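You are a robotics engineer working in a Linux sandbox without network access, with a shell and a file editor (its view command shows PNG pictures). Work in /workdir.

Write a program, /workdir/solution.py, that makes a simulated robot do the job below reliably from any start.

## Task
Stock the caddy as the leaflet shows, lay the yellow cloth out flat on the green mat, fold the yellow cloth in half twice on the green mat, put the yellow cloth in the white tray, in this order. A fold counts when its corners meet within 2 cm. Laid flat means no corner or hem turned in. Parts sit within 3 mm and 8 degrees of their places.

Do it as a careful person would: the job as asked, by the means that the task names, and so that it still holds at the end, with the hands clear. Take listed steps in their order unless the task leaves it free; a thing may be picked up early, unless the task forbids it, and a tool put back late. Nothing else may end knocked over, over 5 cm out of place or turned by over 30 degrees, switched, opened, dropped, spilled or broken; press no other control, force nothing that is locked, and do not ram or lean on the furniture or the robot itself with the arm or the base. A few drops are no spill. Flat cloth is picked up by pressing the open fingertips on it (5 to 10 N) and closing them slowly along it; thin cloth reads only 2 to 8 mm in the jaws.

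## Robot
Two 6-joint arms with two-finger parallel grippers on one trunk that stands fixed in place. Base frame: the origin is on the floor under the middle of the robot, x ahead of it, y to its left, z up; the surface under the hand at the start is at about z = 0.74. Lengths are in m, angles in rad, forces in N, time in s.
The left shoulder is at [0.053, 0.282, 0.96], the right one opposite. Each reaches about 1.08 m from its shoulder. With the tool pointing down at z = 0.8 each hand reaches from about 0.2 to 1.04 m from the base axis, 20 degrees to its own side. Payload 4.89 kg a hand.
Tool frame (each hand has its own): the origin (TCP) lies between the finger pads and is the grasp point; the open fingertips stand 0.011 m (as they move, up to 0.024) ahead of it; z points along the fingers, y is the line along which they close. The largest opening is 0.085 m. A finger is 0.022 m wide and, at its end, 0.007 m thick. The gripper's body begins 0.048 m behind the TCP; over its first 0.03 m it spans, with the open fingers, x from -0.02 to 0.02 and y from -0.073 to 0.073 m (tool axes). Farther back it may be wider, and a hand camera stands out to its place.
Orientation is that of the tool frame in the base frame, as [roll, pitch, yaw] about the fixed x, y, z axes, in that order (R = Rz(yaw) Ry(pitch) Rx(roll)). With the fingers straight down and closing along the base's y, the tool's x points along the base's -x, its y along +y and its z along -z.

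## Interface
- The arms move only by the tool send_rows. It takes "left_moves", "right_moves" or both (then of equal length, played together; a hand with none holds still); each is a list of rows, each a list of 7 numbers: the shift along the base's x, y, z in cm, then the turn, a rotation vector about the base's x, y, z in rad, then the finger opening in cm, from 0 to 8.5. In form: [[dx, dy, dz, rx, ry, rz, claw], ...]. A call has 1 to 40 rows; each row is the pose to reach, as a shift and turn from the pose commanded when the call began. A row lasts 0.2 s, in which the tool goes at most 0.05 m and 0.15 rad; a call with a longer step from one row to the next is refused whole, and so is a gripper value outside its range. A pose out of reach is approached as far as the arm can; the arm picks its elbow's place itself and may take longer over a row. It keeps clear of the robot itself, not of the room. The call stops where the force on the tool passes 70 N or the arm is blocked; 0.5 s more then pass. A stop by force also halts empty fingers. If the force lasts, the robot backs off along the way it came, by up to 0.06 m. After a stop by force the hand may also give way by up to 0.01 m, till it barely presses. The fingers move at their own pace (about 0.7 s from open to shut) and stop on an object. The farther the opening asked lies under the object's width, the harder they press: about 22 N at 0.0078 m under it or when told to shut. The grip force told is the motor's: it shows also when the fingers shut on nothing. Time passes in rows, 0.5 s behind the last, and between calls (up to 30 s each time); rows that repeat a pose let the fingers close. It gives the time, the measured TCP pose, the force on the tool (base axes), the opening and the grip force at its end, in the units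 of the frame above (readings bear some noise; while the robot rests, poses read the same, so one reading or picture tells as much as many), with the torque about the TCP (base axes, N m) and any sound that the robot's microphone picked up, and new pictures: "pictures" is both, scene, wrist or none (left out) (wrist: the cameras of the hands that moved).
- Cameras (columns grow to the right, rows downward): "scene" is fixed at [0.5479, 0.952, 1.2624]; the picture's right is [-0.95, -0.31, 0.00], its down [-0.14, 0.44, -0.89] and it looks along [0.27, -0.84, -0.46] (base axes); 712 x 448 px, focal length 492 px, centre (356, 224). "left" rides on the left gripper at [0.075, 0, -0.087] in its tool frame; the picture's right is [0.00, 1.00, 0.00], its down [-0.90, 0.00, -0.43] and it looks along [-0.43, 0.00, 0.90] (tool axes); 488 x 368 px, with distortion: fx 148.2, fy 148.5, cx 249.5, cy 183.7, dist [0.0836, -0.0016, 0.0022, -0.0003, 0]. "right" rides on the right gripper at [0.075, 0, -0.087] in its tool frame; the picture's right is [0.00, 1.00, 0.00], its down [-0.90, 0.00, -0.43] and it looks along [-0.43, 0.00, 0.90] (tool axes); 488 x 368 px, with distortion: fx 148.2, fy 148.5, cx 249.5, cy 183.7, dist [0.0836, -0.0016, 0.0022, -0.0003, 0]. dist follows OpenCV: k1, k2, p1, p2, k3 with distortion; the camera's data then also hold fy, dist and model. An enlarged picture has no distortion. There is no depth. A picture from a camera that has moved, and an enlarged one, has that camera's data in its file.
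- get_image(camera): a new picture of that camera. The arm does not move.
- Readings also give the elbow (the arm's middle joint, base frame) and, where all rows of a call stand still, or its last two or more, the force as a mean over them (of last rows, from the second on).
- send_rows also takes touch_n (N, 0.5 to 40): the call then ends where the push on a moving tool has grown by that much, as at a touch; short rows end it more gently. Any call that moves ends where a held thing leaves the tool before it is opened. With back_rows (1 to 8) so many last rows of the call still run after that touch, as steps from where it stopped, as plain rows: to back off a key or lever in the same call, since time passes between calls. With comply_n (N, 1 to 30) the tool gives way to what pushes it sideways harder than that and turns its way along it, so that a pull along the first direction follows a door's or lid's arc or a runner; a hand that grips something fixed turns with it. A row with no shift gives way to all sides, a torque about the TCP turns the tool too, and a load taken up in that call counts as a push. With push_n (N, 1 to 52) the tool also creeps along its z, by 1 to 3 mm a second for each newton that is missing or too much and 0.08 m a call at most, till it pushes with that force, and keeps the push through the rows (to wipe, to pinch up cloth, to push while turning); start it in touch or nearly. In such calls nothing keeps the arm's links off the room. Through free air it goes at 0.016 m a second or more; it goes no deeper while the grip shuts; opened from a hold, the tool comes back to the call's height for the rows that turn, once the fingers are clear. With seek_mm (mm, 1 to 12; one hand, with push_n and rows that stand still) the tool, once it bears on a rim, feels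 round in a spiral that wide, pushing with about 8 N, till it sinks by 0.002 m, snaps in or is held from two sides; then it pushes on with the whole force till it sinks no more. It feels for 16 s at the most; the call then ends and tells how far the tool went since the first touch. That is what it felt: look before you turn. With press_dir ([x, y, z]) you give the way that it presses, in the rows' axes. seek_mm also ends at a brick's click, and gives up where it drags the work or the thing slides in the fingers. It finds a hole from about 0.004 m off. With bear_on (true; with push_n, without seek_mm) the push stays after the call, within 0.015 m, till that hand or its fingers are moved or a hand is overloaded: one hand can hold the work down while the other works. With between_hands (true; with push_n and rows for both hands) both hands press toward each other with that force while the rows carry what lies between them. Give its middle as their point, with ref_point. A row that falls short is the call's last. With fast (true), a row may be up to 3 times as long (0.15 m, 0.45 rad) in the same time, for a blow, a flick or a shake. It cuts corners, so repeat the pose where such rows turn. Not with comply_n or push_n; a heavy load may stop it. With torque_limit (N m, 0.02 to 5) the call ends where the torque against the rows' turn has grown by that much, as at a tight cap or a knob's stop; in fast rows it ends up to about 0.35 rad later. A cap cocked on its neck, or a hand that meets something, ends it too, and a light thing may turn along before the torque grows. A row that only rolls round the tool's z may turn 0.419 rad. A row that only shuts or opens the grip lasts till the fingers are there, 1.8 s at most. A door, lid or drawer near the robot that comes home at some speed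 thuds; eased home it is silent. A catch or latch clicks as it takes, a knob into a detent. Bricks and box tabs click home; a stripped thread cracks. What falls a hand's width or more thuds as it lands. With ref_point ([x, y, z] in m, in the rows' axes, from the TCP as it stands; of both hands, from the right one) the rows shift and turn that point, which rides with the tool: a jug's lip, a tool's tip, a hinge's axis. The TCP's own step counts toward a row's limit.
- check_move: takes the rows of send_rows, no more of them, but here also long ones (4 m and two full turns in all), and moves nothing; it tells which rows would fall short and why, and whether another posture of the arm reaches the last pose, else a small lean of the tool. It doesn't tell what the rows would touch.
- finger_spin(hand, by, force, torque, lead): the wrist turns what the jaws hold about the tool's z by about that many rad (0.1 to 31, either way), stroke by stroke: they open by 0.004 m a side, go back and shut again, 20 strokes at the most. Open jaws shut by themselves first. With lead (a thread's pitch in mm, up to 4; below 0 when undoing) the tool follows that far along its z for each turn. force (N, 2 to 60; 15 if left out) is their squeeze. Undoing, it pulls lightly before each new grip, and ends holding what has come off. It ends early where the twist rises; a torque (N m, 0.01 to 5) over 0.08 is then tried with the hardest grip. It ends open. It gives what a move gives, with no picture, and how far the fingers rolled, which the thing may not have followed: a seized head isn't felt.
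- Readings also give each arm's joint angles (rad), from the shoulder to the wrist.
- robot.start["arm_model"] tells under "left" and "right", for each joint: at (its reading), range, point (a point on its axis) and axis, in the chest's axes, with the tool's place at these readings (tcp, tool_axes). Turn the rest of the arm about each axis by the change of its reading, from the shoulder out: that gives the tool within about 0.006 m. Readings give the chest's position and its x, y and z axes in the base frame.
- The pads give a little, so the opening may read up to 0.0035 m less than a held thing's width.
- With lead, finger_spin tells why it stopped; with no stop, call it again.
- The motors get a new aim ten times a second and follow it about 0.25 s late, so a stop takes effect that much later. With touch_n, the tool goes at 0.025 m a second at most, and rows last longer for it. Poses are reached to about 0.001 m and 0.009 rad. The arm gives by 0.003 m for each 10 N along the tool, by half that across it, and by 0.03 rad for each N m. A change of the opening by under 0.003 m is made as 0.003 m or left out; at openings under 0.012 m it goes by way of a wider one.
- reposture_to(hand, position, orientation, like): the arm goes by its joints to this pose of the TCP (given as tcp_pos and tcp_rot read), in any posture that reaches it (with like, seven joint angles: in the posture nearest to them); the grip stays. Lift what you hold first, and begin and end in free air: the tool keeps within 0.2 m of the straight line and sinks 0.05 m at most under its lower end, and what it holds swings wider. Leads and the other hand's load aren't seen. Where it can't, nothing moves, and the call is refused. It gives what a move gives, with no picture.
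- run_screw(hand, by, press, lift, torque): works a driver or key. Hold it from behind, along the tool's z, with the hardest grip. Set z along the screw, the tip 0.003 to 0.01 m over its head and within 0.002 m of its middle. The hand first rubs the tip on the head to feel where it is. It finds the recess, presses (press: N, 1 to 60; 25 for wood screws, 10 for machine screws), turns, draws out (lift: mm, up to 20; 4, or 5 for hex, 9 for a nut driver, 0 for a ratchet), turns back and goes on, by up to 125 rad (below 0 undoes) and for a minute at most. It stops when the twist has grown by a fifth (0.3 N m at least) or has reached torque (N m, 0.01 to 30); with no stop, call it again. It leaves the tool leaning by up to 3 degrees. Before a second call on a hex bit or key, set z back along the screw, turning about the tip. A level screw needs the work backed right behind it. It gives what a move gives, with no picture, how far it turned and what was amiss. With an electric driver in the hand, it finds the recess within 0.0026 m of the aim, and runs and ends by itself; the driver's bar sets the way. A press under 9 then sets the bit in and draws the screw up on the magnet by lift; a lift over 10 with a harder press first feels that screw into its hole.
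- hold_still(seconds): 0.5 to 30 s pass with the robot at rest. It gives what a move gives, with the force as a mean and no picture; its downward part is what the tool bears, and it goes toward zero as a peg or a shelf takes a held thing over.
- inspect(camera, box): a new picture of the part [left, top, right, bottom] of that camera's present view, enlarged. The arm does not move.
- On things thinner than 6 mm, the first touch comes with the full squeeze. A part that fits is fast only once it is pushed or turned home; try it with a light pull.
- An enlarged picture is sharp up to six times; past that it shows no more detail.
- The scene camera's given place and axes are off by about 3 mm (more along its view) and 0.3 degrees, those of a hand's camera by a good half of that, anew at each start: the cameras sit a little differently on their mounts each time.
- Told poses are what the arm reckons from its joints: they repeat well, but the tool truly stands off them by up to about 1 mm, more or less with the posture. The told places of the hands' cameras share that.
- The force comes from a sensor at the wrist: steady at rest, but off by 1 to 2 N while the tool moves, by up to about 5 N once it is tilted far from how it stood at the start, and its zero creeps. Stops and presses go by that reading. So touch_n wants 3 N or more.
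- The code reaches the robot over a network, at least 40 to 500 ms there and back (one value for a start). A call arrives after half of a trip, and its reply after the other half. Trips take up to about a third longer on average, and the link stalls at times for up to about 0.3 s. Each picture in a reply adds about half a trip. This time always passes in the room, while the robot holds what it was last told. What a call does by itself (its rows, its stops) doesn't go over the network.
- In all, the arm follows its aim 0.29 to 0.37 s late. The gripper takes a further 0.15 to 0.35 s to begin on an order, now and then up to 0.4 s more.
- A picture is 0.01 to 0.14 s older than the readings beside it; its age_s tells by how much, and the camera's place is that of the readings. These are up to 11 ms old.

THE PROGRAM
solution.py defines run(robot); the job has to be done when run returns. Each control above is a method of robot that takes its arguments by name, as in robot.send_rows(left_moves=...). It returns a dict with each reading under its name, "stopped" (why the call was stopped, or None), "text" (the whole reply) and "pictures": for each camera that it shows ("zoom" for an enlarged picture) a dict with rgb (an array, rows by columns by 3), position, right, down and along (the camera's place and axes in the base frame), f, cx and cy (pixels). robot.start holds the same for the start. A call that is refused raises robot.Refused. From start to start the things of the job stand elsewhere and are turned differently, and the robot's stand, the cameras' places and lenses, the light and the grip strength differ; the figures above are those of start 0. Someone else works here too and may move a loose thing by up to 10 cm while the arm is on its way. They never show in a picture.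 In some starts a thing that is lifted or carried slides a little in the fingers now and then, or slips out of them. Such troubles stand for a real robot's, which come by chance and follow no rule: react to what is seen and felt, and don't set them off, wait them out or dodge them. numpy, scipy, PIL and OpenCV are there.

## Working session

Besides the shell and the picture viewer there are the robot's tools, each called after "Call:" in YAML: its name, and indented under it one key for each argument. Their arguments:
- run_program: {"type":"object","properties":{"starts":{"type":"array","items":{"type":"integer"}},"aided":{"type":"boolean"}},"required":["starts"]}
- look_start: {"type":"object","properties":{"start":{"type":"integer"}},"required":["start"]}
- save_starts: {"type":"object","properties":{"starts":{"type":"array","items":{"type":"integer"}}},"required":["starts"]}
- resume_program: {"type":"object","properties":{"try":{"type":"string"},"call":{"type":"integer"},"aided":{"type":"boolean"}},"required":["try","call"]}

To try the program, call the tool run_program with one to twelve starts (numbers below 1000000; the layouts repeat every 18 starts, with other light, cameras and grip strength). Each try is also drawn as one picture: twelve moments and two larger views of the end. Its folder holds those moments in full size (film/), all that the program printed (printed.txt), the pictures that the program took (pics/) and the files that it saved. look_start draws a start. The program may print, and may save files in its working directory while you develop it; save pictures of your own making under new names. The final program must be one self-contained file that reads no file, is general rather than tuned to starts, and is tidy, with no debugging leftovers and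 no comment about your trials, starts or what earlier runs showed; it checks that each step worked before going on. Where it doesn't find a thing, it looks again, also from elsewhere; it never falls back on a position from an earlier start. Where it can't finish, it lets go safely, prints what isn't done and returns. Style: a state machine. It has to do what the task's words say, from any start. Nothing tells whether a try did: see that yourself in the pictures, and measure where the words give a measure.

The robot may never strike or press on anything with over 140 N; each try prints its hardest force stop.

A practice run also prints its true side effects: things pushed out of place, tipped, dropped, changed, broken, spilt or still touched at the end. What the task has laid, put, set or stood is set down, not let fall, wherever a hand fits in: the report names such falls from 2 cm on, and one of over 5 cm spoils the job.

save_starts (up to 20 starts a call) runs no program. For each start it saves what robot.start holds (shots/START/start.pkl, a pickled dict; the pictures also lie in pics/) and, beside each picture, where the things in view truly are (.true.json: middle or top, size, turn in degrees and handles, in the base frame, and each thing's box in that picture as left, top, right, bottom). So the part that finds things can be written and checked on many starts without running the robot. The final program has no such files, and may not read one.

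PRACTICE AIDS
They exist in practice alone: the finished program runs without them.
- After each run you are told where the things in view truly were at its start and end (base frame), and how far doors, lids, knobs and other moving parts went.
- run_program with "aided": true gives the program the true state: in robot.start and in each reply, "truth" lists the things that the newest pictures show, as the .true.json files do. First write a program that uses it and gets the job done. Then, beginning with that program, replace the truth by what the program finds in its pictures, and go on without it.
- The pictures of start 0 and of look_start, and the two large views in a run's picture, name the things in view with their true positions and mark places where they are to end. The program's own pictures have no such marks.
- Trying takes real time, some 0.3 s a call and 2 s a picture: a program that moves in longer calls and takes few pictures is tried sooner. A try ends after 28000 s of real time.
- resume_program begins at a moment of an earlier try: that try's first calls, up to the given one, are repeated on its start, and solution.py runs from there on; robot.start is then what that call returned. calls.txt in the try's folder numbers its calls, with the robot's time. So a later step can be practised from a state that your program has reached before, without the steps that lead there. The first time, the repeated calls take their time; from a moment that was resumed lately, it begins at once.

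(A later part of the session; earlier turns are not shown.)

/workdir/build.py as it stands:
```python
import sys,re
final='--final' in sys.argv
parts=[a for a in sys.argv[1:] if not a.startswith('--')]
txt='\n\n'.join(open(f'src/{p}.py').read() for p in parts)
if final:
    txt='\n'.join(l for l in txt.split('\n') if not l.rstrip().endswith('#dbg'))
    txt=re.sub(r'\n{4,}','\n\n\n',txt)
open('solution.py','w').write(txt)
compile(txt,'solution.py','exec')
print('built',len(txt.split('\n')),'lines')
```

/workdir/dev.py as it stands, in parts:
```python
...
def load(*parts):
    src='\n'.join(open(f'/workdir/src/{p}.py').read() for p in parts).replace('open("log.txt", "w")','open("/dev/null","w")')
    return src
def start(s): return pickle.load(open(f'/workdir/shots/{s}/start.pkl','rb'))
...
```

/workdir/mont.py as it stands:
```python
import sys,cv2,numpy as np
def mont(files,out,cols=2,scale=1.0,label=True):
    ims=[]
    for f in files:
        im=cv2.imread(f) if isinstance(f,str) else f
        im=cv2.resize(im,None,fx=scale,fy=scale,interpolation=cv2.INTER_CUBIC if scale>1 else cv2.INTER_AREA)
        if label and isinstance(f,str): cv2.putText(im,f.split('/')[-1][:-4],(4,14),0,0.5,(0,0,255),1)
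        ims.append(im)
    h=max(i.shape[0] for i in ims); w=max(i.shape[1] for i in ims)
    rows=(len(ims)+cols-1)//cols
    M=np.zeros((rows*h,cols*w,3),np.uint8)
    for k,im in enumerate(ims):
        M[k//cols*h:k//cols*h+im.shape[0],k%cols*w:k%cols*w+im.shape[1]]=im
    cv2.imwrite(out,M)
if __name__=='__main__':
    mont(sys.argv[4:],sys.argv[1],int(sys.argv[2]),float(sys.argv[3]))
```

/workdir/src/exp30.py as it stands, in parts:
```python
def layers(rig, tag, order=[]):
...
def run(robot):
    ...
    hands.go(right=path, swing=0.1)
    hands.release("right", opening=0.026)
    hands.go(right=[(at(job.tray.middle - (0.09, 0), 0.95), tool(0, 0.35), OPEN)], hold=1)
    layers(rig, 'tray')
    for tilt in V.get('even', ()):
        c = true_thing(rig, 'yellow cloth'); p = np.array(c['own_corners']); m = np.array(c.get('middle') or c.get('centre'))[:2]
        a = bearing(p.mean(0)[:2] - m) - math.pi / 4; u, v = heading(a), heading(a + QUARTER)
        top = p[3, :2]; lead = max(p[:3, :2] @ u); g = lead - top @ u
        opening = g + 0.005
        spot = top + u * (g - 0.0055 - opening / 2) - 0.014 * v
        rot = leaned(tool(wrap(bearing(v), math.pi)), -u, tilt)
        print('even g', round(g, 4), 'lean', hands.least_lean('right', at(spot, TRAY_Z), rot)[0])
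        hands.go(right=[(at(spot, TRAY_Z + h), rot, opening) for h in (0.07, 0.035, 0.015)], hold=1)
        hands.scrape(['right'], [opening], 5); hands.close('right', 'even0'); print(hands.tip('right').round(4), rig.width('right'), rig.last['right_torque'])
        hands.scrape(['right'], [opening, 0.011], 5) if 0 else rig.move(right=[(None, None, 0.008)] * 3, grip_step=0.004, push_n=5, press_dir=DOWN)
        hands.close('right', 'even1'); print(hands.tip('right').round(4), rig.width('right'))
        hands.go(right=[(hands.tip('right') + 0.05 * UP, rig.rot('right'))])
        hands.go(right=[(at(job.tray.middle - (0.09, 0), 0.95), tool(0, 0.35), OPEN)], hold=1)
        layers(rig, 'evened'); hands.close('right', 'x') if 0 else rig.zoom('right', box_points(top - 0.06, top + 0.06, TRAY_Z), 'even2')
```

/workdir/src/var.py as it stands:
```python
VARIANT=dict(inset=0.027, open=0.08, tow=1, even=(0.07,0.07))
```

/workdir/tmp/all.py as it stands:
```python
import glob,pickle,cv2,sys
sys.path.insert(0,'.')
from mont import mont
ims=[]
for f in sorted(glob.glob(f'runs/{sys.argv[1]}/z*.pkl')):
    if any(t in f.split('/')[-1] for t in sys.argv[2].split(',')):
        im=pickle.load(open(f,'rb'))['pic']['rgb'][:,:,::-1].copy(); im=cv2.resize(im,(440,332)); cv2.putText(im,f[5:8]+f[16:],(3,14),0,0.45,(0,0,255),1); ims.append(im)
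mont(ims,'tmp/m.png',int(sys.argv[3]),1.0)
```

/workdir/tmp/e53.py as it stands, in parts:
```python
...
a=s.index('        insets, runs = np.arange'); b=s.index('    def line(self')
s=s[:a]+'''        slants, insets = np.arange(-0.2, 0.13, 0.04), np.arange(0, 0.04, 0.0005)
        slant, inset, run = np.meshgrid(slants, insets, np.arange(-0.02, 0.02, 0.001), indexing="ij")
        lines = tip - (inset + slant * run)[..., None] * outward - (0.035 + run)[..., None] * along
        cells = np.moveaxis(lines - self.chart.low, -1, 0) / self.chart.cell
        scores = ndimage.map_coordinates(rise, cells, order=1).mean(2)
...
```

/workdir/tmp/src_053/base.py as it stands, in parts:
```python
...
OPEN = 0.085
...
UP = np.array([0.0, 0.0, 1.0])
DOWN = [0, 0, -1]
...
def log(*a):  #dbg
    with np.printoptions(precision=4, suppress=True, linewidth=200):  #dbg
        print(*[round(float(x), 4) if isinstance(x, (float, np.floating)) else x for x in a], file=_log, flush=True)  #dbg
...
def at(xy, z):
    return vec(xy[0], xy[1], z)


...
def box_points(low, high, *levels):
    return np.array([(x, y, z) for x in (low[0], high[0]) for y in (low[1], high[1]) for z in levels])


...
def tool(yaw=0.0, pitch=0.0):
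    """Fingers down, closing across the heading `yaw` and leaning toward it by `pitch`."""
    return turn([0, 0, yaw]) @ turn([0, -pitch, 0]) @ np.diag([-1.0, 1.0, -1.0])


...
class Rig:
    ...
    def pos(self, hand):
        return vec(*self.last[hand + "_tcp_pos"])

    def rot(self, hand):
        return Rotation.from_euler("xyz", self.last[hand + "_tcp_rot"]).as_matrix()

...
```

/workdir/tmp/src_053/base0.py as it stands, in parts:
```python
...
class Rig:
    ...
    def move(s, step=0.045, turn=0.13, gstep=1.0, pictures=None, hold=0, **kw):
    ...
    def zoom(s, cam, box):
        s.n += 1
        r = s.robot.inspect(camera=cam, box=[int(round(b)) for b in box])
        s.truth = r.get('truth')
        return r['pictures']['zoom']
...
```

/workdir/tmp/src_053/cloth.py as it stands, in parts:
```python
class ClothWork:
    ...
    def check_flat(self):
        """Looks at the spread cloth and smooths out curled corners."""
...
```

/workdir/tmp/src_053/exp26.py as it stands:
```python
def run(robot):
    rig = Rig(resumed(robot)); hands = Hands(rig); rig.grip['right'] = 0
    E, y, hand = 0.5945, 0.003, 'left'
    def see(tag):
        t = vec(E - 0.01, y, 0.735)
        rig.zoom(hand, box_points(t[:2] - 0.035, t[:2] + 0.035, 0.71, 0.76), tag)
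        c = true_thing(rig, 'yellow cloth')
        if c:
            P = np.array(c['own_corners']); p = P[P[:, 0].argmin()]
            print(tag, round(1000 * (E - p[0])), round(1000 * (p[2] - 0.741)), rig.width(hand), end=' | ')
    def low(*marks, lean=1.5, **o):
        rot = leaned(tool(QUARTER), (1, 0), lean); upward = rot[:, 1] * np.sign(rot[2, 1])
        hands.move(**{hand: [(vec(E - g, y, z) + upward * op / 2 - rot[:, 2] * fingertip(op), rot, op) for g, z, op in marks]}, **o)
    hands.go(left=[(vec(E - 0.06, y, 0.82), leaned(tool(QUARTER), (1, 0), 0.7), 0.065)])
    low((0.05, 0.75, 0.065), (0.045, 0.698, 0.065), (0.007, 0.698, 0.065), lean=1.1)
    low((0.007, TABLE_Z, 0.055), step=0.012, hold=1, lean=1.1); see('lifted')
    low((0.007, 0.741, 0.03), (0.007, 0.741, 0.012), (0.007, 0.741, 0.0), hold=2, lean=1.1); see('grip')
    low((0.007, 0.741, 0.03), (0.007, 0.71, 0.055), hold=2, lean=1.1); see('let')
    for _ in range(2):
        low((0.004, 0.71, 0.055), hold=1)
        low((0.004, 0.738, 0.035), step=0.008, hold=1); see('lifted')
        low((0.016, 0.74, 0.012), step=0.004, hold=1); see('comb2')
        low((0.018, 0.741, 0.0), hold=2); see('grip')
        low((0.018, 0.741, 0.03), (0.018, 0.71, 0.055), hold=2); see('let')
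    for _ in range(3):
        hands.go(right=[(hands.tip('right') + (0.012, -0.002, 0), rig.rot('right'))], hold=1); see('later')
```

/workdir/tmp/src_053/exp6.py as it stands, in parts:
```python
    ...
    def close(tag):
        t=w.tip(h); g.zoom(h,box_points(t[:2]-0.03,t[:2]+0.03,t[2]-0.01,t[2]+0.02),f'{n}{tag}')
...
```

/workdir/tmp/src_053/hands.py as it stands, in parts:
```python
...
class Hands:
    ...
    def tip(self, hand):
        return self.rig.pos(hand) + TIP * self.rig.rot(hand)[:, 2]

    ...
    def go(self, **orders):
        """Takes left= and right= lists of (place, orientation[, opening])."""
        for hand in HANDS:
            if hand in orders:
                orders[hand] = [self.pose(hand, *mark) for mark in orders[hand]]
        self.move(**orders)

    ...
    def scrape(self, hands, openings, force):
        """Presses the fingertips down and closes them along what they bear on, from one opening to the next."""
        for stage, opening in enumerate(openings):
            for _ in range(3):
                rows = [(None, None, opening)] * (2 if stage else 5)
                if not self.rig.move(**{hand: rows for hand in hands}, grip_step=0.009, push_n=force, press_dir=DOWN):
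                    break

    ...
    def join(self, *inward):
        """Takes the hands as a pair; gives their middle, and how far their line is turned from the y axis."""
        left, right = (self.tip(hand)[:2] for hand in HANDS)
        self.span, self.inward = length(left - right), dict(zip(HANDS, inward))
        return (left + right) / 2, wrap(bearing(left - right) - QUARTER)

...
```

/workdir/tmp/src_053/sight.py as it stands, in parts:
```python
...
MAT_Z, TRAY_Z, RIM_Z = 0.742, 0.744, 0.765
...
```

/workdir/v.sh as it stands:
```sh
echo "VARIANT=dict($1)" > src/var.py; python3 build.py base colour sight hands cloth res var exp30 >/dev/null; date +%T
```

View /workdir/tmp/m.png

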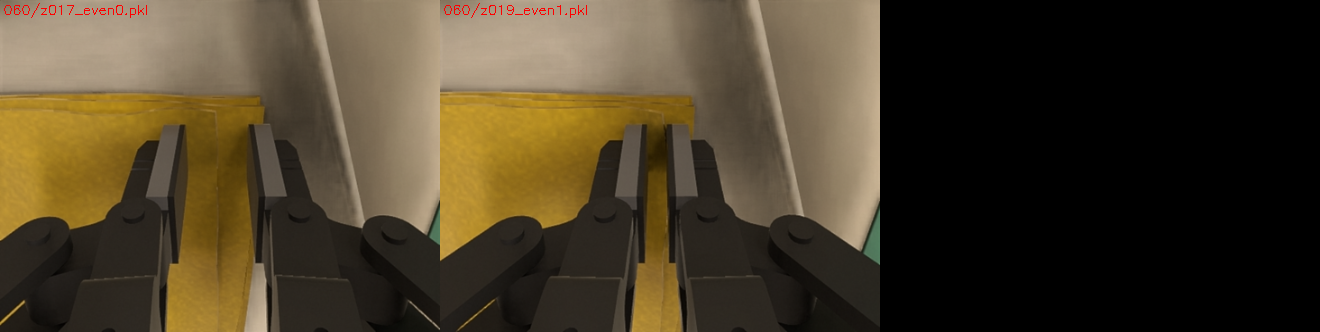

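```bash
cd /workdir; python3 - <<'E'
s=open('src/exp30.py').read()
s=s.replace("opening = g + 0.005","opening = g + 0.011").replace("(g - 0.0055 - opening / 2)","(g - 0.0065 - opening / 2)")
s=s.replace("hands.scrape(['right'], [opening, 0.011], 5) if 0 else rig.move(right=[(None, None, 0.008)] * 3, grip_step=0.004, push_n=5, press_dir=DOWN)","rig.move(right=[(None, None, 0.013)] * 3, grip_step=0.004, push_n=5, press_dir=DOWN)")
s=s.replace("        hands.go(right=[(hands.tip('right') + 0.05 * UP, rig.rot('right'))])\n        hands.go(right=[(at(job.tray.middle - (0.09, 0), 0.95), tool(0, 0.35), OPEN)], hold=1)\n","        for _ in range(2):\n            if not rig.move(right=[(at(rig.pos('right'), 0.83), None, None)]): break\n            print('stop')\n")
s=s.replace("layers(rig, 'evened'); hands.close('right', 'x') if 0 else rig.zoom('right', box_points(top - 0.06, top + 0.06, TRAY_Z), 'even2')","layers(rig, 'evened')")
s=s.replace("hands.close('right', 'even0'); ","")
open('src/exp30.py','w').write(s)
E
sh v.sh "inset=0.027, open=0.08, tow=1, even=(-0.04,0.03,0.12,0.0)"
```

```text
04:27:45
```

Call:
resume_program:
  try: "052_start72"
  call: 198
  aided: true

```text
start 72: the program ran to its end; ended at 470 s after 40 calls; force stops 0; side effects: none; picture: runs/061_start72/film.png
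truly, at the start (base frame, m): air blower middle [0.714, 0.305, 0.802], turned -87.0 degrees; acetone dropper middle [0.736, 0.206, 0.785], turned 82.0 degrees; alcohol dropper middle [0.827, 0.185, 0.785], turned 103.0 degrees; swab tube middle [0.786, 0.275, 0.787], turned 131.0 degrees; inspection loupe middle [0.674, 0.237, 0.763], turned -80.0 degrees; lens tissue pack middle [0.709, 0.521, 0.771], turned 114.0 degrees; finger cot tub middle [0.777, 0.381, 0.765], turned -3.0 degrees; lens brush middle [0.696, 0.436, 0.786], turned -100.0 degrees; yellow cloth middle [0.731, -0.386, 0.759], its own corners [[0.697, -0.3, 0.741], [0.743, -0.351, 0.741], [0.735, -0.356, 0.778], [0.627, -0.472, 0.741]], 29% lying open; green mat top [0.82, -0.02, 0.742], turned -90.0 degrees; white tray top [0.999, -0.338, 0.744], turned -70.0 degrees; white tray middle [0.999, -0.338, 0.752], turned -70.0 degrees
truly, at the end (base frame, m): air blower middle [0.714, 0.305, 0.802], turned -87.0 degrees; acetone dropper middle [0.739, 0.701, 0.785], turned 125.0 degrees; alcohol dropper middle [0.83, 0.701, 0.785], turned 133.0 degrees; swab tube middle [0.649, 0.701, 0.787], turned -157.0 degrees; inspection loupe middle [0.651, 0.801, 0.763], turned -137.0 degrees; lens tissue pack middle [0.709, 0.521, 0.771], turned 114.0 degrees; finger cot tub middle [0.777, 0.381, 0.765], turned -3.0 degrees; lens brush middle [0.696, 0.436, 0.786], turned -100.0 degrees; yellow cloth middle [0.993, -0.334, 0.749], its own corners [[0.925, -0.258, 0.745], [0.925, -0.259, 0.747], [0.927, -0.257, 0.747], [0.927, -0.269, 0.755]], 25% lying open; green mat top [0.82, -0.02, 0.742], turned -90.0 degrees; white tray top [0.999, -0.338, 0.744], turned -70.0 degrees; white tray middle [0.999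, -0.338, 0.752], turned -70.0 degrees; cleaning caddy middle [0.89, 0.34, 0.754], turned -90.0 degrees
grip [[-1, 2], [4, 3], [-7, 2]] gap 11 top 0.781
w 0.0056 {'inset': 0.027, 'open': 0.08, 'tow': 1, 'even': (-0.04, 0.03, 0.12, 0.0)}
tray [[-1, 0], [2, -3], [-14, -2]] gap 16 top 0.78
even g 0.016 lean 0.0
[ 0.9383 -0.2878  0.7498] 0.0268 [0.03, -0.05, 0.01]
[ 0.9389 -0.2889  0.7488] 0.012
evened [[-1, 0], [0, -3], [-14, -3]] gap 14 top 0.778
even g 0.014 lean 0.0
[ 0.9394 -0.2826  0.7483] 0.0252 [-0.03, -0.17, 0.01]
[ 0.9405 -0.2828  0.7489] 0.0127
evened [[-1, 0], [0, -3], [-12, -2]] gap 12 top 0.778
even g 0.012 lean 0.0
[ 0.9398 -0.2796  0.7496] 0.0231 [0.08, -0.13, 0.03]
[ 0.9399 -0.2788  0.7487] 0.0116
evened [[-1, 0], [0, -3], [-10, -3]] gap 10 top 0.777
even g 0.01 lean 0.0
[ 0.9409 -0.2791  0.7496] 0.0216 [0.12, -0.13, 0.01]
[ 0.941  -0.2793  0.7492] 0.0123
stop
evened [[-1, 0], [1, -2], [-11, -2]] gap 12 top 0.777
```

```bash
cd /workdir; python3 tmp/all.py 061_start72 even1,evened 4
```

```text
(no output)
```

View /workdir/tmp/m.png

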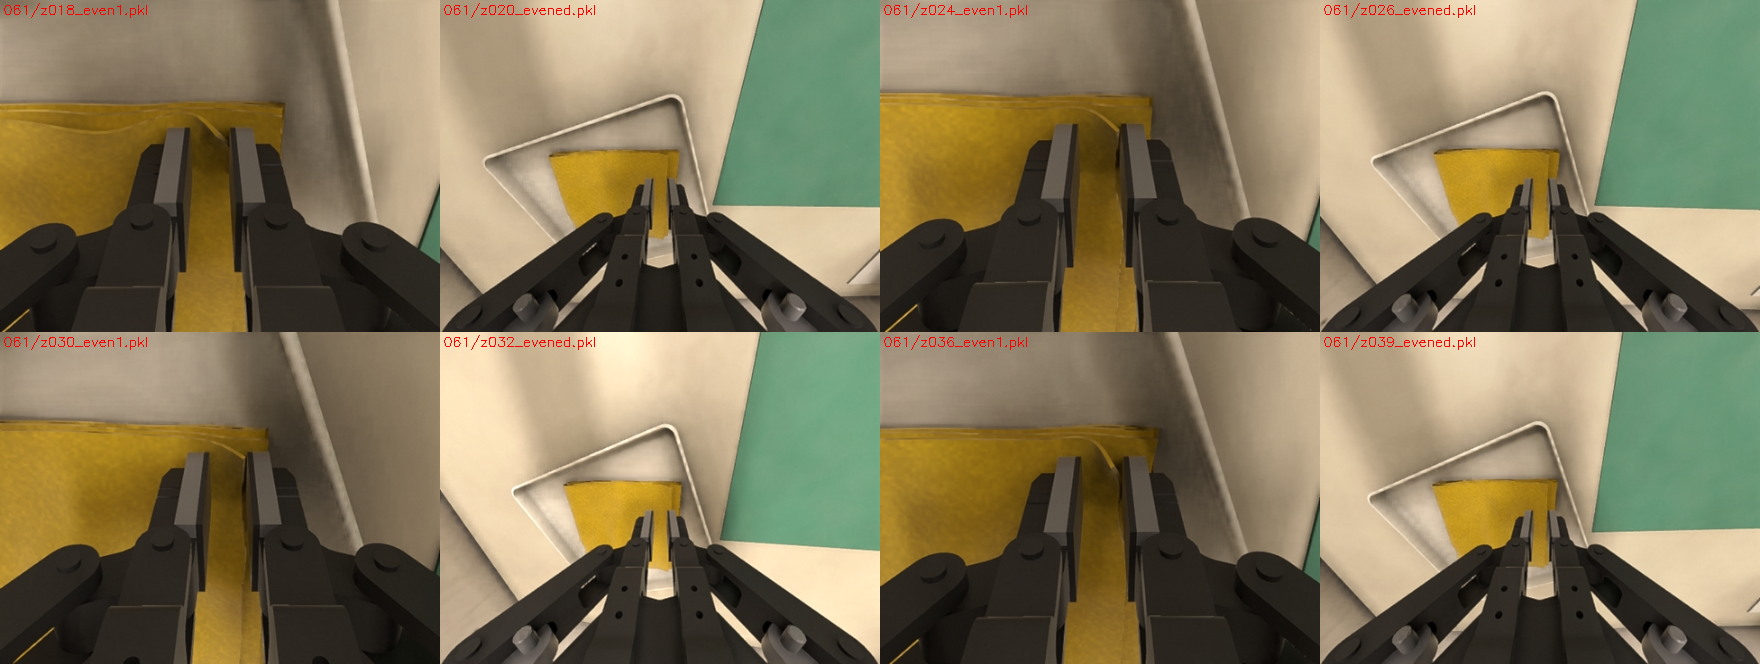

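```bash
cd /workdir
for s in 100 101 102 103 104 105 106 107 109 110 111; do echo "$s $(grep -B2 '^EVEN' runs/053_start$s/log.txt | grep INNER | tr '\n' '|') $(grep '^TRAY' runs/053_start$s/log.txt | tail -1 | cut -c1-40)"; done; python3 tmp/all.py '053_start10[1367]' _even 3
```

```text
100 INNER 2:0.097|INNER 7:0.220| TRAY 0.6858 [ 0.9814 -0.3996] -0.0254 No
101 INNER 4:0.115 18:0.012|INNER 11:0.102| TRAY 0.6691 [ 0.9774 -0.3591] -0.2654 No
102 INNER 6:0.042 10:0.040 13:0.064 23:0.013|INNER 18:0.101 27:0.019 30:0.017 34:0.015 38:0.011| TRAY 0.816 [ 0.9963 -0.3616] 0.1946 None
103 INNER 4:0.016 12:0.034|INNER 9:0.107 15:0.012| TRAY 0.8606 [ 1.0028 -0.3177] -0.3054 No
104 INNER 34:0.010|INNER 10:0.071 21:0.010 29:0.011 35:0.011| TRAY 0.9621 [ 0.9851 -0.3886] 0.3546 Non
105 INNER |INNER 13:0.112| TRAY 0.8275 [ 0.974  -0.3577] -0.0854 No
106 INNER 39:0.024|INNER 20:0.208|INNER 3:0.083 22:0.011|INNER 12:0.214| TRAY 0.9784 [ 0.9974 -0.4127] -0.0654 No
107 INNER 3:0.057|INNER 13:0.122 19:0.023 23:0.011| TRAY 0.9637 [ 0.9432 -0.3429] 0.2346 Non
109 INNER 5:0.059 23:0.014 26:0.013|INNER 15:0.329| TRAY 0.6935 [ 1.0216 -0.3336] 0.0946 Non
110 INNER 0:0.030 19:0.010|INNER 13:0.104 25:0.015 33:0.014| TRAY 0.8506 [ 1.0202 -0.3419] 0.6146 Non
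111 INNER 4:0.129|INNER 17:0.190|INNER 4:0.112|INNER 8:0.102| TRAY 0.7458 [ 1.0028 -0.3791] 0.0346 Non
```

View /workdir/tmp/m.png

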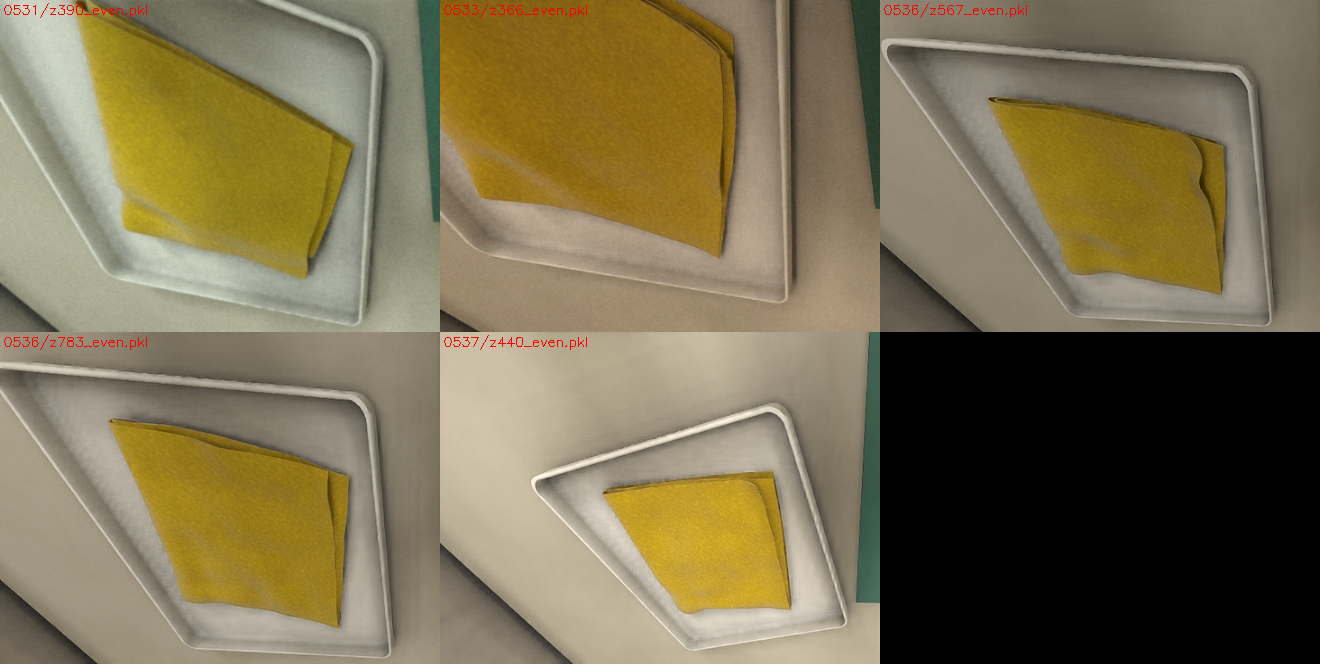

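```bash
cd /workdir; python3 - <<'E'
import glob,json,numpy as np,pickle
R=[]
for f in sorted(glob.glob('shots/*/start.pkl')):
    s=pickle.load(open(f,'rb'))
    for h in ('left','right'):
        p=s['pictures'][h]; R.append([p['f'],p['cx'],p['cy'],*p['dist'][:2]])
R=np.array(R); print(R.min(0).round(4),R.max(0).round(4),len(R))
for s in (101,103,107):
    f=sorted(glob.glob(f'runs/053_start{s}/pics/*right*.json'))[0]; d=json.load(open(f)); print(s,f,{k:d[k] for k in d if k in('f','dist','cx','cy')})
    z=pickle.load(open(glob.glob(f'runs/053_start{s}/z*_even.pkl')[0],'rb')); p=z['pic']; print({k:p[k] for k in p if k!='rgb'}, z['last']['right_tcp_pos'])
E
```

```text
[ 1.482e+02  2.495e+02  1.837e+02  8.360e-02 -1.600e-03] [ 1.482e+02  2.495e+02  1.837e+02  8.360e-02 -1.600e-03] 60
101 runs/053_start101/pics/000_right.json {'f': 148.2, 'cx': 249.5, 'cy': 183.7, 'dist': [0.0836, -0.0016, 0.0022, -0.0003, 0]}
{'position': array([ 0.8983, -0.176 ,  1.0089]), 'right': array([-0.0044,  1.    ,  0.0011]), 'down': array([0.6988, 0.0023, 0.7153]), 'along': array([ 0.7153,  0.0039, -0.6988]), 'f': 350.8, 'cx': 517.6, 'cy': 395.4, 'age_s': 0.13} [0.999, -0.1754, 0.9514]
103 runs/053_start103/pics/000_right.json {'f': 148.2, 'cx': 249.5, 'cy': 183.7, 'dist': [0.0836, -0.0016, 0.0022, -0.0003, 0]}
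{'position': array([ 0.9196, -0.1342,  0.9889]), 'right': array([-0.0028,  0.9985,  0.0531]), 'down': array([ 0.5676, -0.0421,  0.8222]), 'along': array([ 0.8233,  0.0324, -0.5667]), 'f': 360.8, 'cx': 533.1, 'cy': 406.4, 'age_s': 0.114} [1.028, -0.1318, 0.9498]
107 runs/053_start107/pics/000_right.json {'f': 148.2, 'cx': 249.5, 'cy': 183.7, 'dist': [0.0836, -0.0016, 0.0022, -0.0003, 0]}
{'position': array([ 0.7867, -0.2206,  1.0092]), 'right': array([-0.0031,  1.    , -0.0017]), 'down': array([0.7013, 0.0034, 0.7128]), 'along': array([ 0.7128,  0.001 , -0.7013]), 'f': 316.8, 'cx': 445.7, 'cy': 335.5, 'age_s': 0.076} [0.8868, -0.2207, 0.952]
```

```bash
cd /workdir; grep -B22 -A3 "FAIL fold_twice" runs/053_start102/log.txt | cut -c1-190; echo; grep -A22 "STATE fold_twice" runs/053_start104/log.txt | cut -c1-150 | tail -16; grep BENCH runs/053_start10[24]/log.txt
```

```text
  #765 t=1296.1 l:[0.5816, 0.0869, 0.9352] F[3.5, 0.7, -0.4] w0.0024 g34.7 r:[0.8563, 0.0849, 0.9342] F[-2.6, -0.5, 0.9] w0.002 g38.7
  #766 t=1299.0 l:[0.5814, -0.0739, 0.7753] F[5.0, 2.0, -0.7] w0.0024 g33.8 r:[0.8595, -0.0736, 0.777] F[-2.3, -0.3, 1.2] w0.002 g38.2
  #767 t=1301.3 l:[0.5819, -0.0738, 0.7749] F[1.5, 2.1, -0.5] w0.0204 g0.0 r:[0.8594, -0.0734, 0.777] F[1.1, -0.8, 1.3] w0.02 g0.0
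  #768 t=1302.7 l:[0.5804, -0.0998, 0.8695] F[1.1, 1.3, -1.1] w0.0204 g0.0 r:[0.8601, -0.101, 0.8704] F[1.7, -0.3, 0.7] w0.02 g0.0
  #769 t=1305.3 l:[0.6214, 0.0795, 0.9659] F[0.2, -0.5, -0.6] w0.0204 g0.1 r:[0.8184, -0.1169, 0.9663] F[0.7, 0.6, 0.7] w0.02 g0.0
STATE fold_twice 1305.3
  #770 t=1308.0 r:[0.5499, -0.4004, 1.0229] F[1.3, 0.0, 1.4] w0.0852 g0.0
  #771 t=1310.5 l:[0.6817, -0.0187, 1.0633] F[0.3, -0.2, -1.0] w0.0852 g0.1
  #772 zoom left 
  #773 t=1312.0 l:[0.6831, -0.0189, 1.0633] F[-0.2, -0.2, -0.7] w0.0852 g0.0
  #774 zoom left fold1
SHEET Sheet([0.722 0.   ] L[149. 300. 145. 292.] a[88, 97, 97, 94] g[3.7 6.4 6.8 2.2] r1.0)
STRAY [0.0297]
OVER [0.021  0.0187]
  #775 t=1314.3 l:[0.5441, 0.1537, 0.924] F[0.2, -0.4, -0.6] w0.0852 g0.1
  #776 t=1318.1 l:[0.5199, 0.0914, 0.8378] F[1.8, -0.2, -0.4] w0.0664 g0.0 r:[0.5195, -0.0886, 0.8383] F[2.3, -1.9, -0.9] w0.066 g0.1
  #777 t=1320.3 l:[0.5859, 0.059, 0.7301] F[2.9, -0.7, -0.5] w0.0664 g0.0 r:[0.5868, -0.056, 0.7294] F[3.4, -2.6, -2.0] w0.066 g0.0
  #778 zoom left under
  #779 zoom right under
  #780 t=1323.6 l:[0.5824, 0.0597, 0.7653] F[3.0, -0.8, -1.1] w0.0544 g0.0 r:[0.5821, -0.0569, 0.7661] F[3.7, -2.6, -2.3] w0.054 g0.1
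  #781 t=1325.0 l:[0.57, 0.0624, 0.757] F[2.9, -1.0, -0.2] w0.0124 g0.1 r:[0.57, -0.0579, 0.7564] F[3.8, -2.2, -2.2] w0.0132 g5.0
  #782 t=1326.5 l:[0.5673, 0.0613, 0.7544] F[3.2, -0.7, 2.7] w0.0024 g40.3 r:[0.5671, -0.0586, 0.7539] F[2.7, -3.2, 2.1] w0.0028 g18.2 stops so far: 1, the hardest at 70 N stopped in row 3 (
FAIL fold_twice stopped in row 3 (right hand): the force on the tool passed its limit at 70 N (the readings are from after the stop); the commanded pose is now the measured one
  #783 zoom scene fail
STATE recover 1326.5
  #784 t=1328.4 l:[0.5674, 0.0614, 0.7536] F[3.2, -0.6, 0.1] w0.0296 g0.0 stops so far: 1, the hardest at 70 N

STRAY [0.0168]
OVER [0.0196 0.0162]
  #306 t=493.9 l:[0.5445, 0.1009, 0.9232] F[-0.1, 0.0, 0.6] w0.0848 g0.1
  #307 t=498.2 l:[0.5196, 0.0386, 0.8384] F[-2.8, 0.1, -2.7] w0.0647 g0.1 r:[0.5193, -0.1449, 0.8381] F[0.9, 0.1, 0.4] w0.0653 g0.0
  #308 t=500.3 l:[0.5867, 0.0064, 0.7292] F[-3.1, -0.4, -4.4] w0.0647 g0.1 r:[0.5875, -0.1113, 0.7301] F[0.9, 0.3, -0.4] w0.0653 g0.0
  #309 zoom left under
  #310 zoom right under
  #311 t=502.8 l:[0.5822, 0.0074, 0.7658] F[-2.9, -0.1, -4.7] w0.0549 g0.1 r:[0.5819, -0.1125, 0.7655] F[1.1, 1.0, -0.7] w0.0551 g0.2
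  #312 t=504.8 l:[0.5698, 0.0085, 0.7566] F[-3.1, -1.1, -4.4] w0.0117 g0.1 r:[0.5692, -0.1148, 0.7571] F[1.1, 1.0, -0.9] w0.012 g0.2
  #313 t=506.1 l:[0.5671, 0.0098, 0.7531] F[-2.5, -0.6, -0.3] w0.0029 g34.2 r:[0.5677, -0.1144, 0.7539] F[1.9, 0.8, 6.7] w0.0023 g34.1
  #314 zoom left grip
  #315 zoom right grip
  #316 t=507.6 l:[0.5668, 0.0095, 0.779] F[-2.7, 0.0, -4.4] w0.0023 g33.2 r:[0.567, -0.1151, 0.7785] F[1.2, 1.3, -0.6] w0.0023 g33.5
EDGE {'left': 0.0023, 'right': 0.0023} 1.1 0.0
  #317 t=509.1 l:[0.6042, 0.0113, 0.8384] F[-2.8, 0.1, -3.3] w0.0023 g33.8 r:[0.6042, -0.1141, 0.8375] F[1.2, 0.0, 0.3] w0.0023 g33.8
  #318 t=510.9 l:[0.682, 0.0146, 0.8896] F[-1.6, 0.1, -1.0] w0.0023 g34.0 r:[0.6852, -0.111, 0.8893] F[0.8, -0.3, 0.6] w0.0023 g33.6
runs/053_start102/log.txt:BENCH [ 0.819 -0.019] 0.5945 None
runs/053_start104/log.txt:BENCH [ 0.8195 -0.0675] 0.5945 None
```

```bash
cd /workdir; grep -E "^(HEM|PINCH|EDGE|FAIL|SHEET|CORNER|SPAN|DRAG)" runs/053_start108/log.txt | cut -c1-200; python3 tmp/all.py '053_start108' _heap,_flat,_wiped 4
```

```text
HEM 0.4965 [ 0.6717 -0.4154] 2.5685 0.0704 [C([ 0.625 -0.473] a88 b2.3 f2.3), C([ 0.728 -0.516] a113 b1.6 f4.3), C([ 0.841 -0.4  ] a79 b2.9 f3.8), C([ 0.681 -0.303] a106 b0.5 f3.7), C([ 0.684 -0.34 ] 
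PINCH {'right': 0.0023}
CORNER C([0.549 0.091] a83 b1.2 f2.5) 0.3384
EDGE {'left': 0.0021} 1.45 0.0113
SPAN PC 0.3558
CORNER C([ 0.546 -0.026] a77 b3.0 f4.4) 0.2565
EDGE {'right': 0.0021} 1.45 0.012
SPAN 0.2555 True
DRAG [ 0.656  -0.041   0.7489] [-0.05  0.  ]
CORNER C([0.547 0.011] a81 b3.3 f3.8) 0.2695
EDGE {'left': 0.0021} 1.45 0.0116
SPAN 0.2731 True
SHEET Sheet([ 0.818 -0.024] L[285. 298. 298. 295.] a[105, 91, 91, 90] g[11.4  1.5  0.7  3.5] r2.5)
SHEET Sheet([ 0.837 -0.038] L[258. 300. 294. 281.] a[76, 93, 91, 88] g[6.7 1.5 5.8 5.7] r4.1)
SHEET Sheet([ 0.837 -0.038] L[260. 294. 292. 282.] a[76, 90, 90, 88] g[5.9 1.7 4.5 8.2] r4.8)
FAIL check_flat the cloth doesn't lie as it should
HEM -0.539 [ 0.7084 -0.1191] 0.1311 0.7746 [C([ 0.706 -0.194] a89 b1.7 f1.8), C([ 0.916 -0.174] a167 b0.0 f13.3), C([ 0.971 -0.187] a73 b2.6 f6.1), C([0.982 0.096] a92 b1.3 f1.5), C([0.685 0.102] a93 
PINCH {'right': 0.0023}
CORNER C([ 0.549 -0.078] a78 b2.7 f4.1) 0.3546
CORNER C([ 0.551 -0.086] a82 b2.5 f3.4) 0.3538
CORNER C([ 0.548 -0.039] a76 b4.0 f5.6) 0.3403
EDGE {'left': 0.0021} 1.45 0.0098
SPAN PC 0.3345
CORNER C([ 0.555 -0.094] a89 b4.5 f5.4) 0.2299
EDGE {'right': 0.0029} 1.35 0.001
FAIL second_corner the second corner doesn't trail open
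HEM 0.437 [ 0.6904 -0.0665] -1.9414 0.5567 [C([ 0.616 -0.051] a90 b2.3 f2.4), C([ 0.701 -0.086] a125 b1.0 f5.9), C([1.022 0.1  ] a31 b8.7 f15.0), C([0.694 0.115] a105 b1.5 f3.9)]
PINCH {'right': 0.0023}
CORNER C([0.547 0.098] a78 b2.3 f3.4) 0.3674
EDGE {'left': 0.0021} 1.45 0.012
SPAN PC 0.3551
CORNER C([0.548 0.051] a82 b2.9 f3.4) 0.2917
EDGE {'right': 0.0016} 1.45 0.0109
SPAN 0.2546 True
CORNER C([ 0.547 -0.132] a72 b4.0 f6.2) 0.2842
EDGE {'left': 0.0021} 1.45 0.0099
SPAN 0.2779 True
SHEET Sheet([ 0.818 -0.024] L[290. 292. 296. 297.] a[89, 108, 91, 92] g[ 3.2 13.5  3.9  0.5] r1.9)
SHEET Sheet([0.859 0.017] L[265. 273. 299. 294.] a[89, 110, 93, 93] g[ 0.9 15.2  2.4  5.9] r3.6)
SHEET Sheet([0.859 0.017] L[265. 272. 298. 293.] a[88, 111, 90, 90] g[ 1.3 16.8  1.9  5.7] r3.4)
FAIL check_flat the cloth doesn't lie as it should
HEM -0.9791 [0.7324 0.0889] -0.0535 -0.697 [C([ 0.71  -0.132] a92 b0.8 f1.5), C([ 1.004 -0.113] a90 b2.4 f2.6), C([0.998 0.039] a158 b1.8 f12.3), C([1.01  0.109] a110 b2.5 f6.0), C([0.988 0.137] a149 
PINCH {'right': 0.0023}
CORNER C([0.55 0.09] a80 b3.0 f3.6) 0.3451
EDGE {'left': 0.0021} 1.45 0.0089
SPAN PC 0.328
CORNER C([ 0.567 -0.018] a103 b2.2 f7.5) 0.2763
EDGE {'right': 0.0039} 1.45 0
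FAIL second_corner the second corner doesn't trail open
HEM -1.2023 [0.6319 0.0329] -0.5104 0.1331 [C([ 0.588 -0.026] a92 b0.5 f0.8), C([ 0.715 -0.085] a117 b0.4 f4.3), C([0.982 0.094] a123 b2.2 f8.3), C([0.99  0.117] a77 b6.4 f8.5), C([0.666 0.129] a108 b
PINCH {'right': 0.0021}
CORNER C([0.547 0.126] a81 b3.2 f4.4) 0.3701
EDGE {'left': 0.0021} 1.35 0.0114
SPAN PC 0.3509
CORNER C([0.548 0.057] a93 b1.5 f2.0) 0.2924
EDGE {'right': 0.0021} 1.45 0.0119
SPAN 0.2471 True
CORNER C([ 0.547 -0.155] a77 b3.6 f4.8) 0.2857
EDGE {'left': 0.0021} 1.45 0.0103
SPAN 0.2755 True
SHEET Sheet([ 0.815 -0.024] L[289. 295. 298. 296.] a[85, 116, 90, 91] g[ 1.1 21.9  6.1  1.6] r2.7)
FAIL check_flat a corner is turned in
```

View /workdir/tmp/m.png

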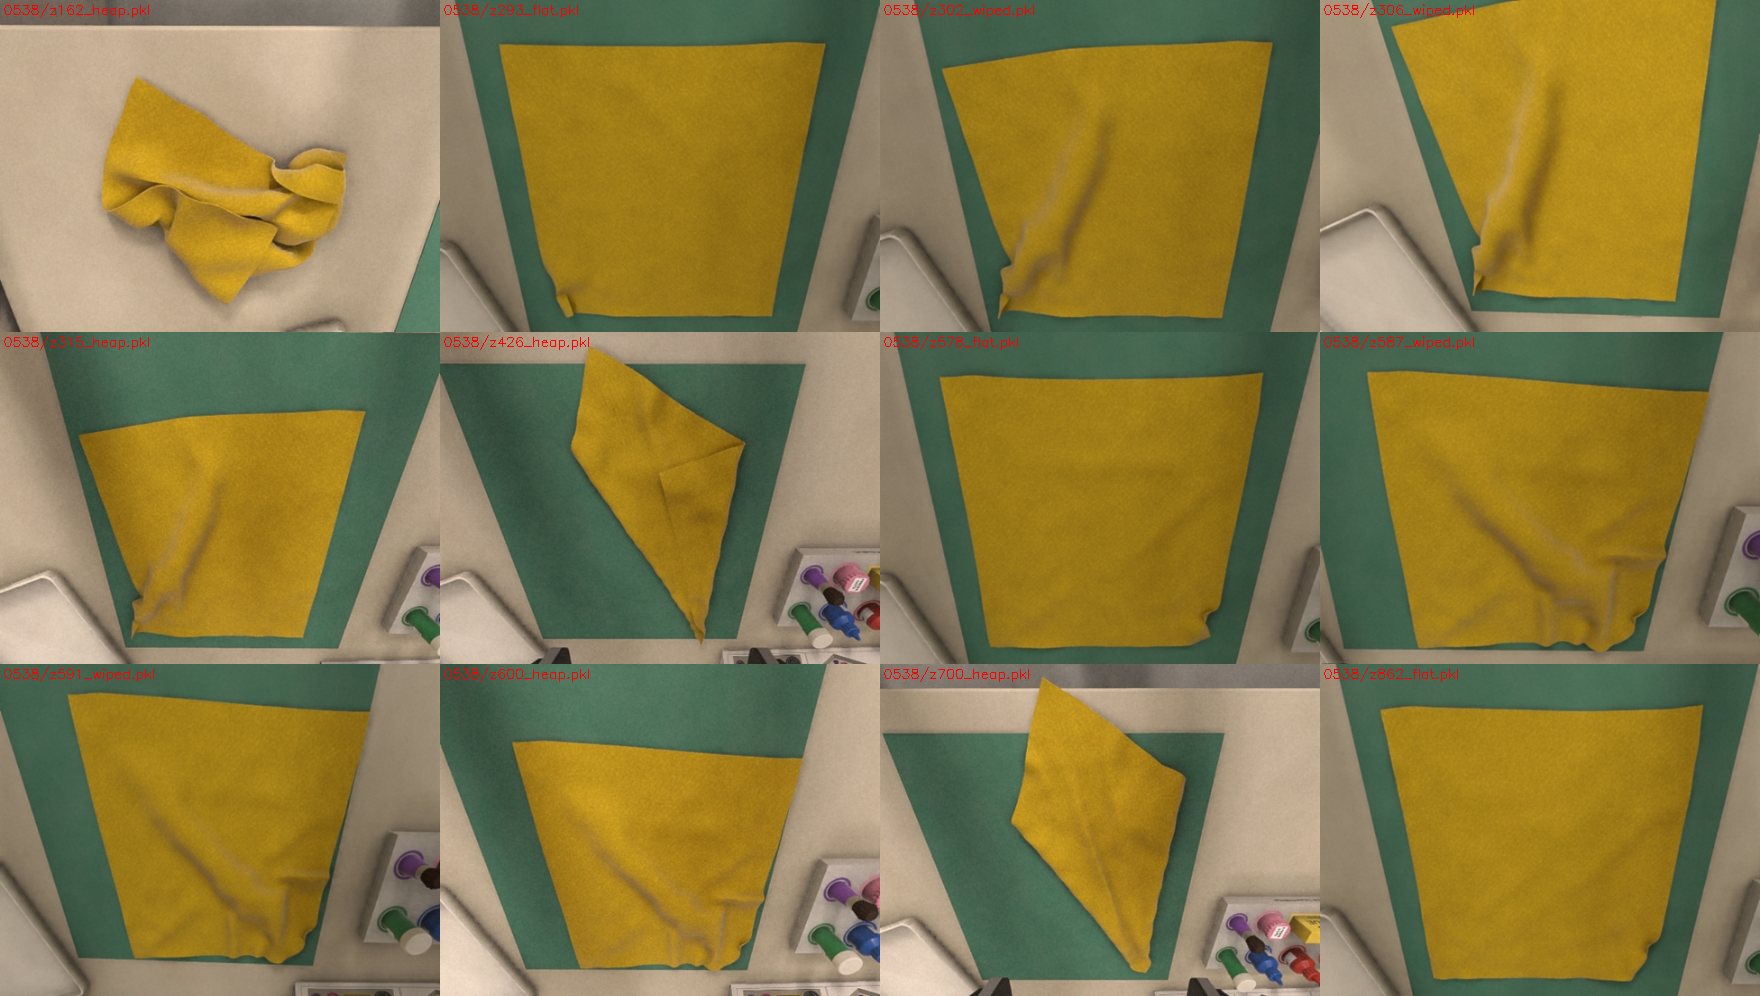

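```bash
cd /workdir; python3 - <<'E'
import glob,re
for f in sorted(glob.glob('runs/04[6-9]_*/log.txt')+glob.glob('runs/05[0-3]_*/log.txt')):
    t=open(f).read()
    for blk in re.findall(r'STATE check_flat.*?(?=\nSTATE|\Z)',t,re.S):
        sh=re.findall(r'SHEET Sheet\(\[.*?\] L\[(.*?)\] a\[(.*?)\] g\[(.*?)\] r(\S+)\)',blk)
        fl=re.findall(r'FAIL \S+ (.*)',blk); res=re.findall(r'RES \w+ (\[.*?\]) .*\] (\S+) (\S+)',blk)
        if len(sh)>1 or fl:
            print(f[5:-8].replace('_start','/'),' => '.join('a%s g%s r%s'%(a.replace(', ',','),','.join('%d'%float(x) for x in g.split()),r) for L,a,g,r in sh),fl, [r[1] for r in res])
E
```

```text
050/31 a106,93,91,89 g6,2,2,0 r0.6 => a102,93,92,87 g7,2,2,0 r0.6 [] ['1.0', '1.0']
050/34 a92,93,94,89 g1,3,6,0 r0.6 => a92,93,89,90 g2,2,3,0 r0.5 [] ['1.0', '1.0']
050/41 a89,87,97,87 g1,2,6,1 r0.7 => a89,91,94,89 g1,3,6,0 r0.7 [] ['1.0', '1.0']
051/56 a88,86,100,92 g4,4,8,1 r1.5 => a89,85,121,91 g3,0,8,0 r0.8 ['a corner is turned in'] ['0.99', '0.97']
051/56 a97,99,91,89 g8,2,2,0 r0.6 => a85,98,91,90 g0,3,2,0 r0.5 [] ['1.0', '1.0']
053/102 a85,91,91,126 g0,3,2,7 r0.9 => a87,94,92,133 g0,3,2,10 r0.9 ['a corner is turned in'] []
053/108 a105,91,91,90 g11,1,0,3 r2.5 => a76,93,91,88 g6,1,5,5 r4.1 => a76,90,90,88 g5,1,4,8 r4.8 ["the cloth doesn't lie as it should"] []
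053/108 a89,108,91,92 g3,13,3,0 r1.9 => a89,110,93,93 g0,15,2,5 r3.6 => a88,111,90,90 g1,16,1,5 r3.4 ["the cloth doesn't lie as it should"] []
053/108 a85,116,90,91 g1,21,6,1 r2.7 ['a corner is turned in'] []
053/109 a103,95,93,86 g8,2,3,0 r0.7 => a106,94,93,86 g8,2,3,0 r0.7 ['a corner is turned in'] []
053/109 a135,90,95,89 g13,1,4,1 r1.2 => a122,92,95,91 g13,1,3,0 r1.3 ['a corner is turned in'] []
```

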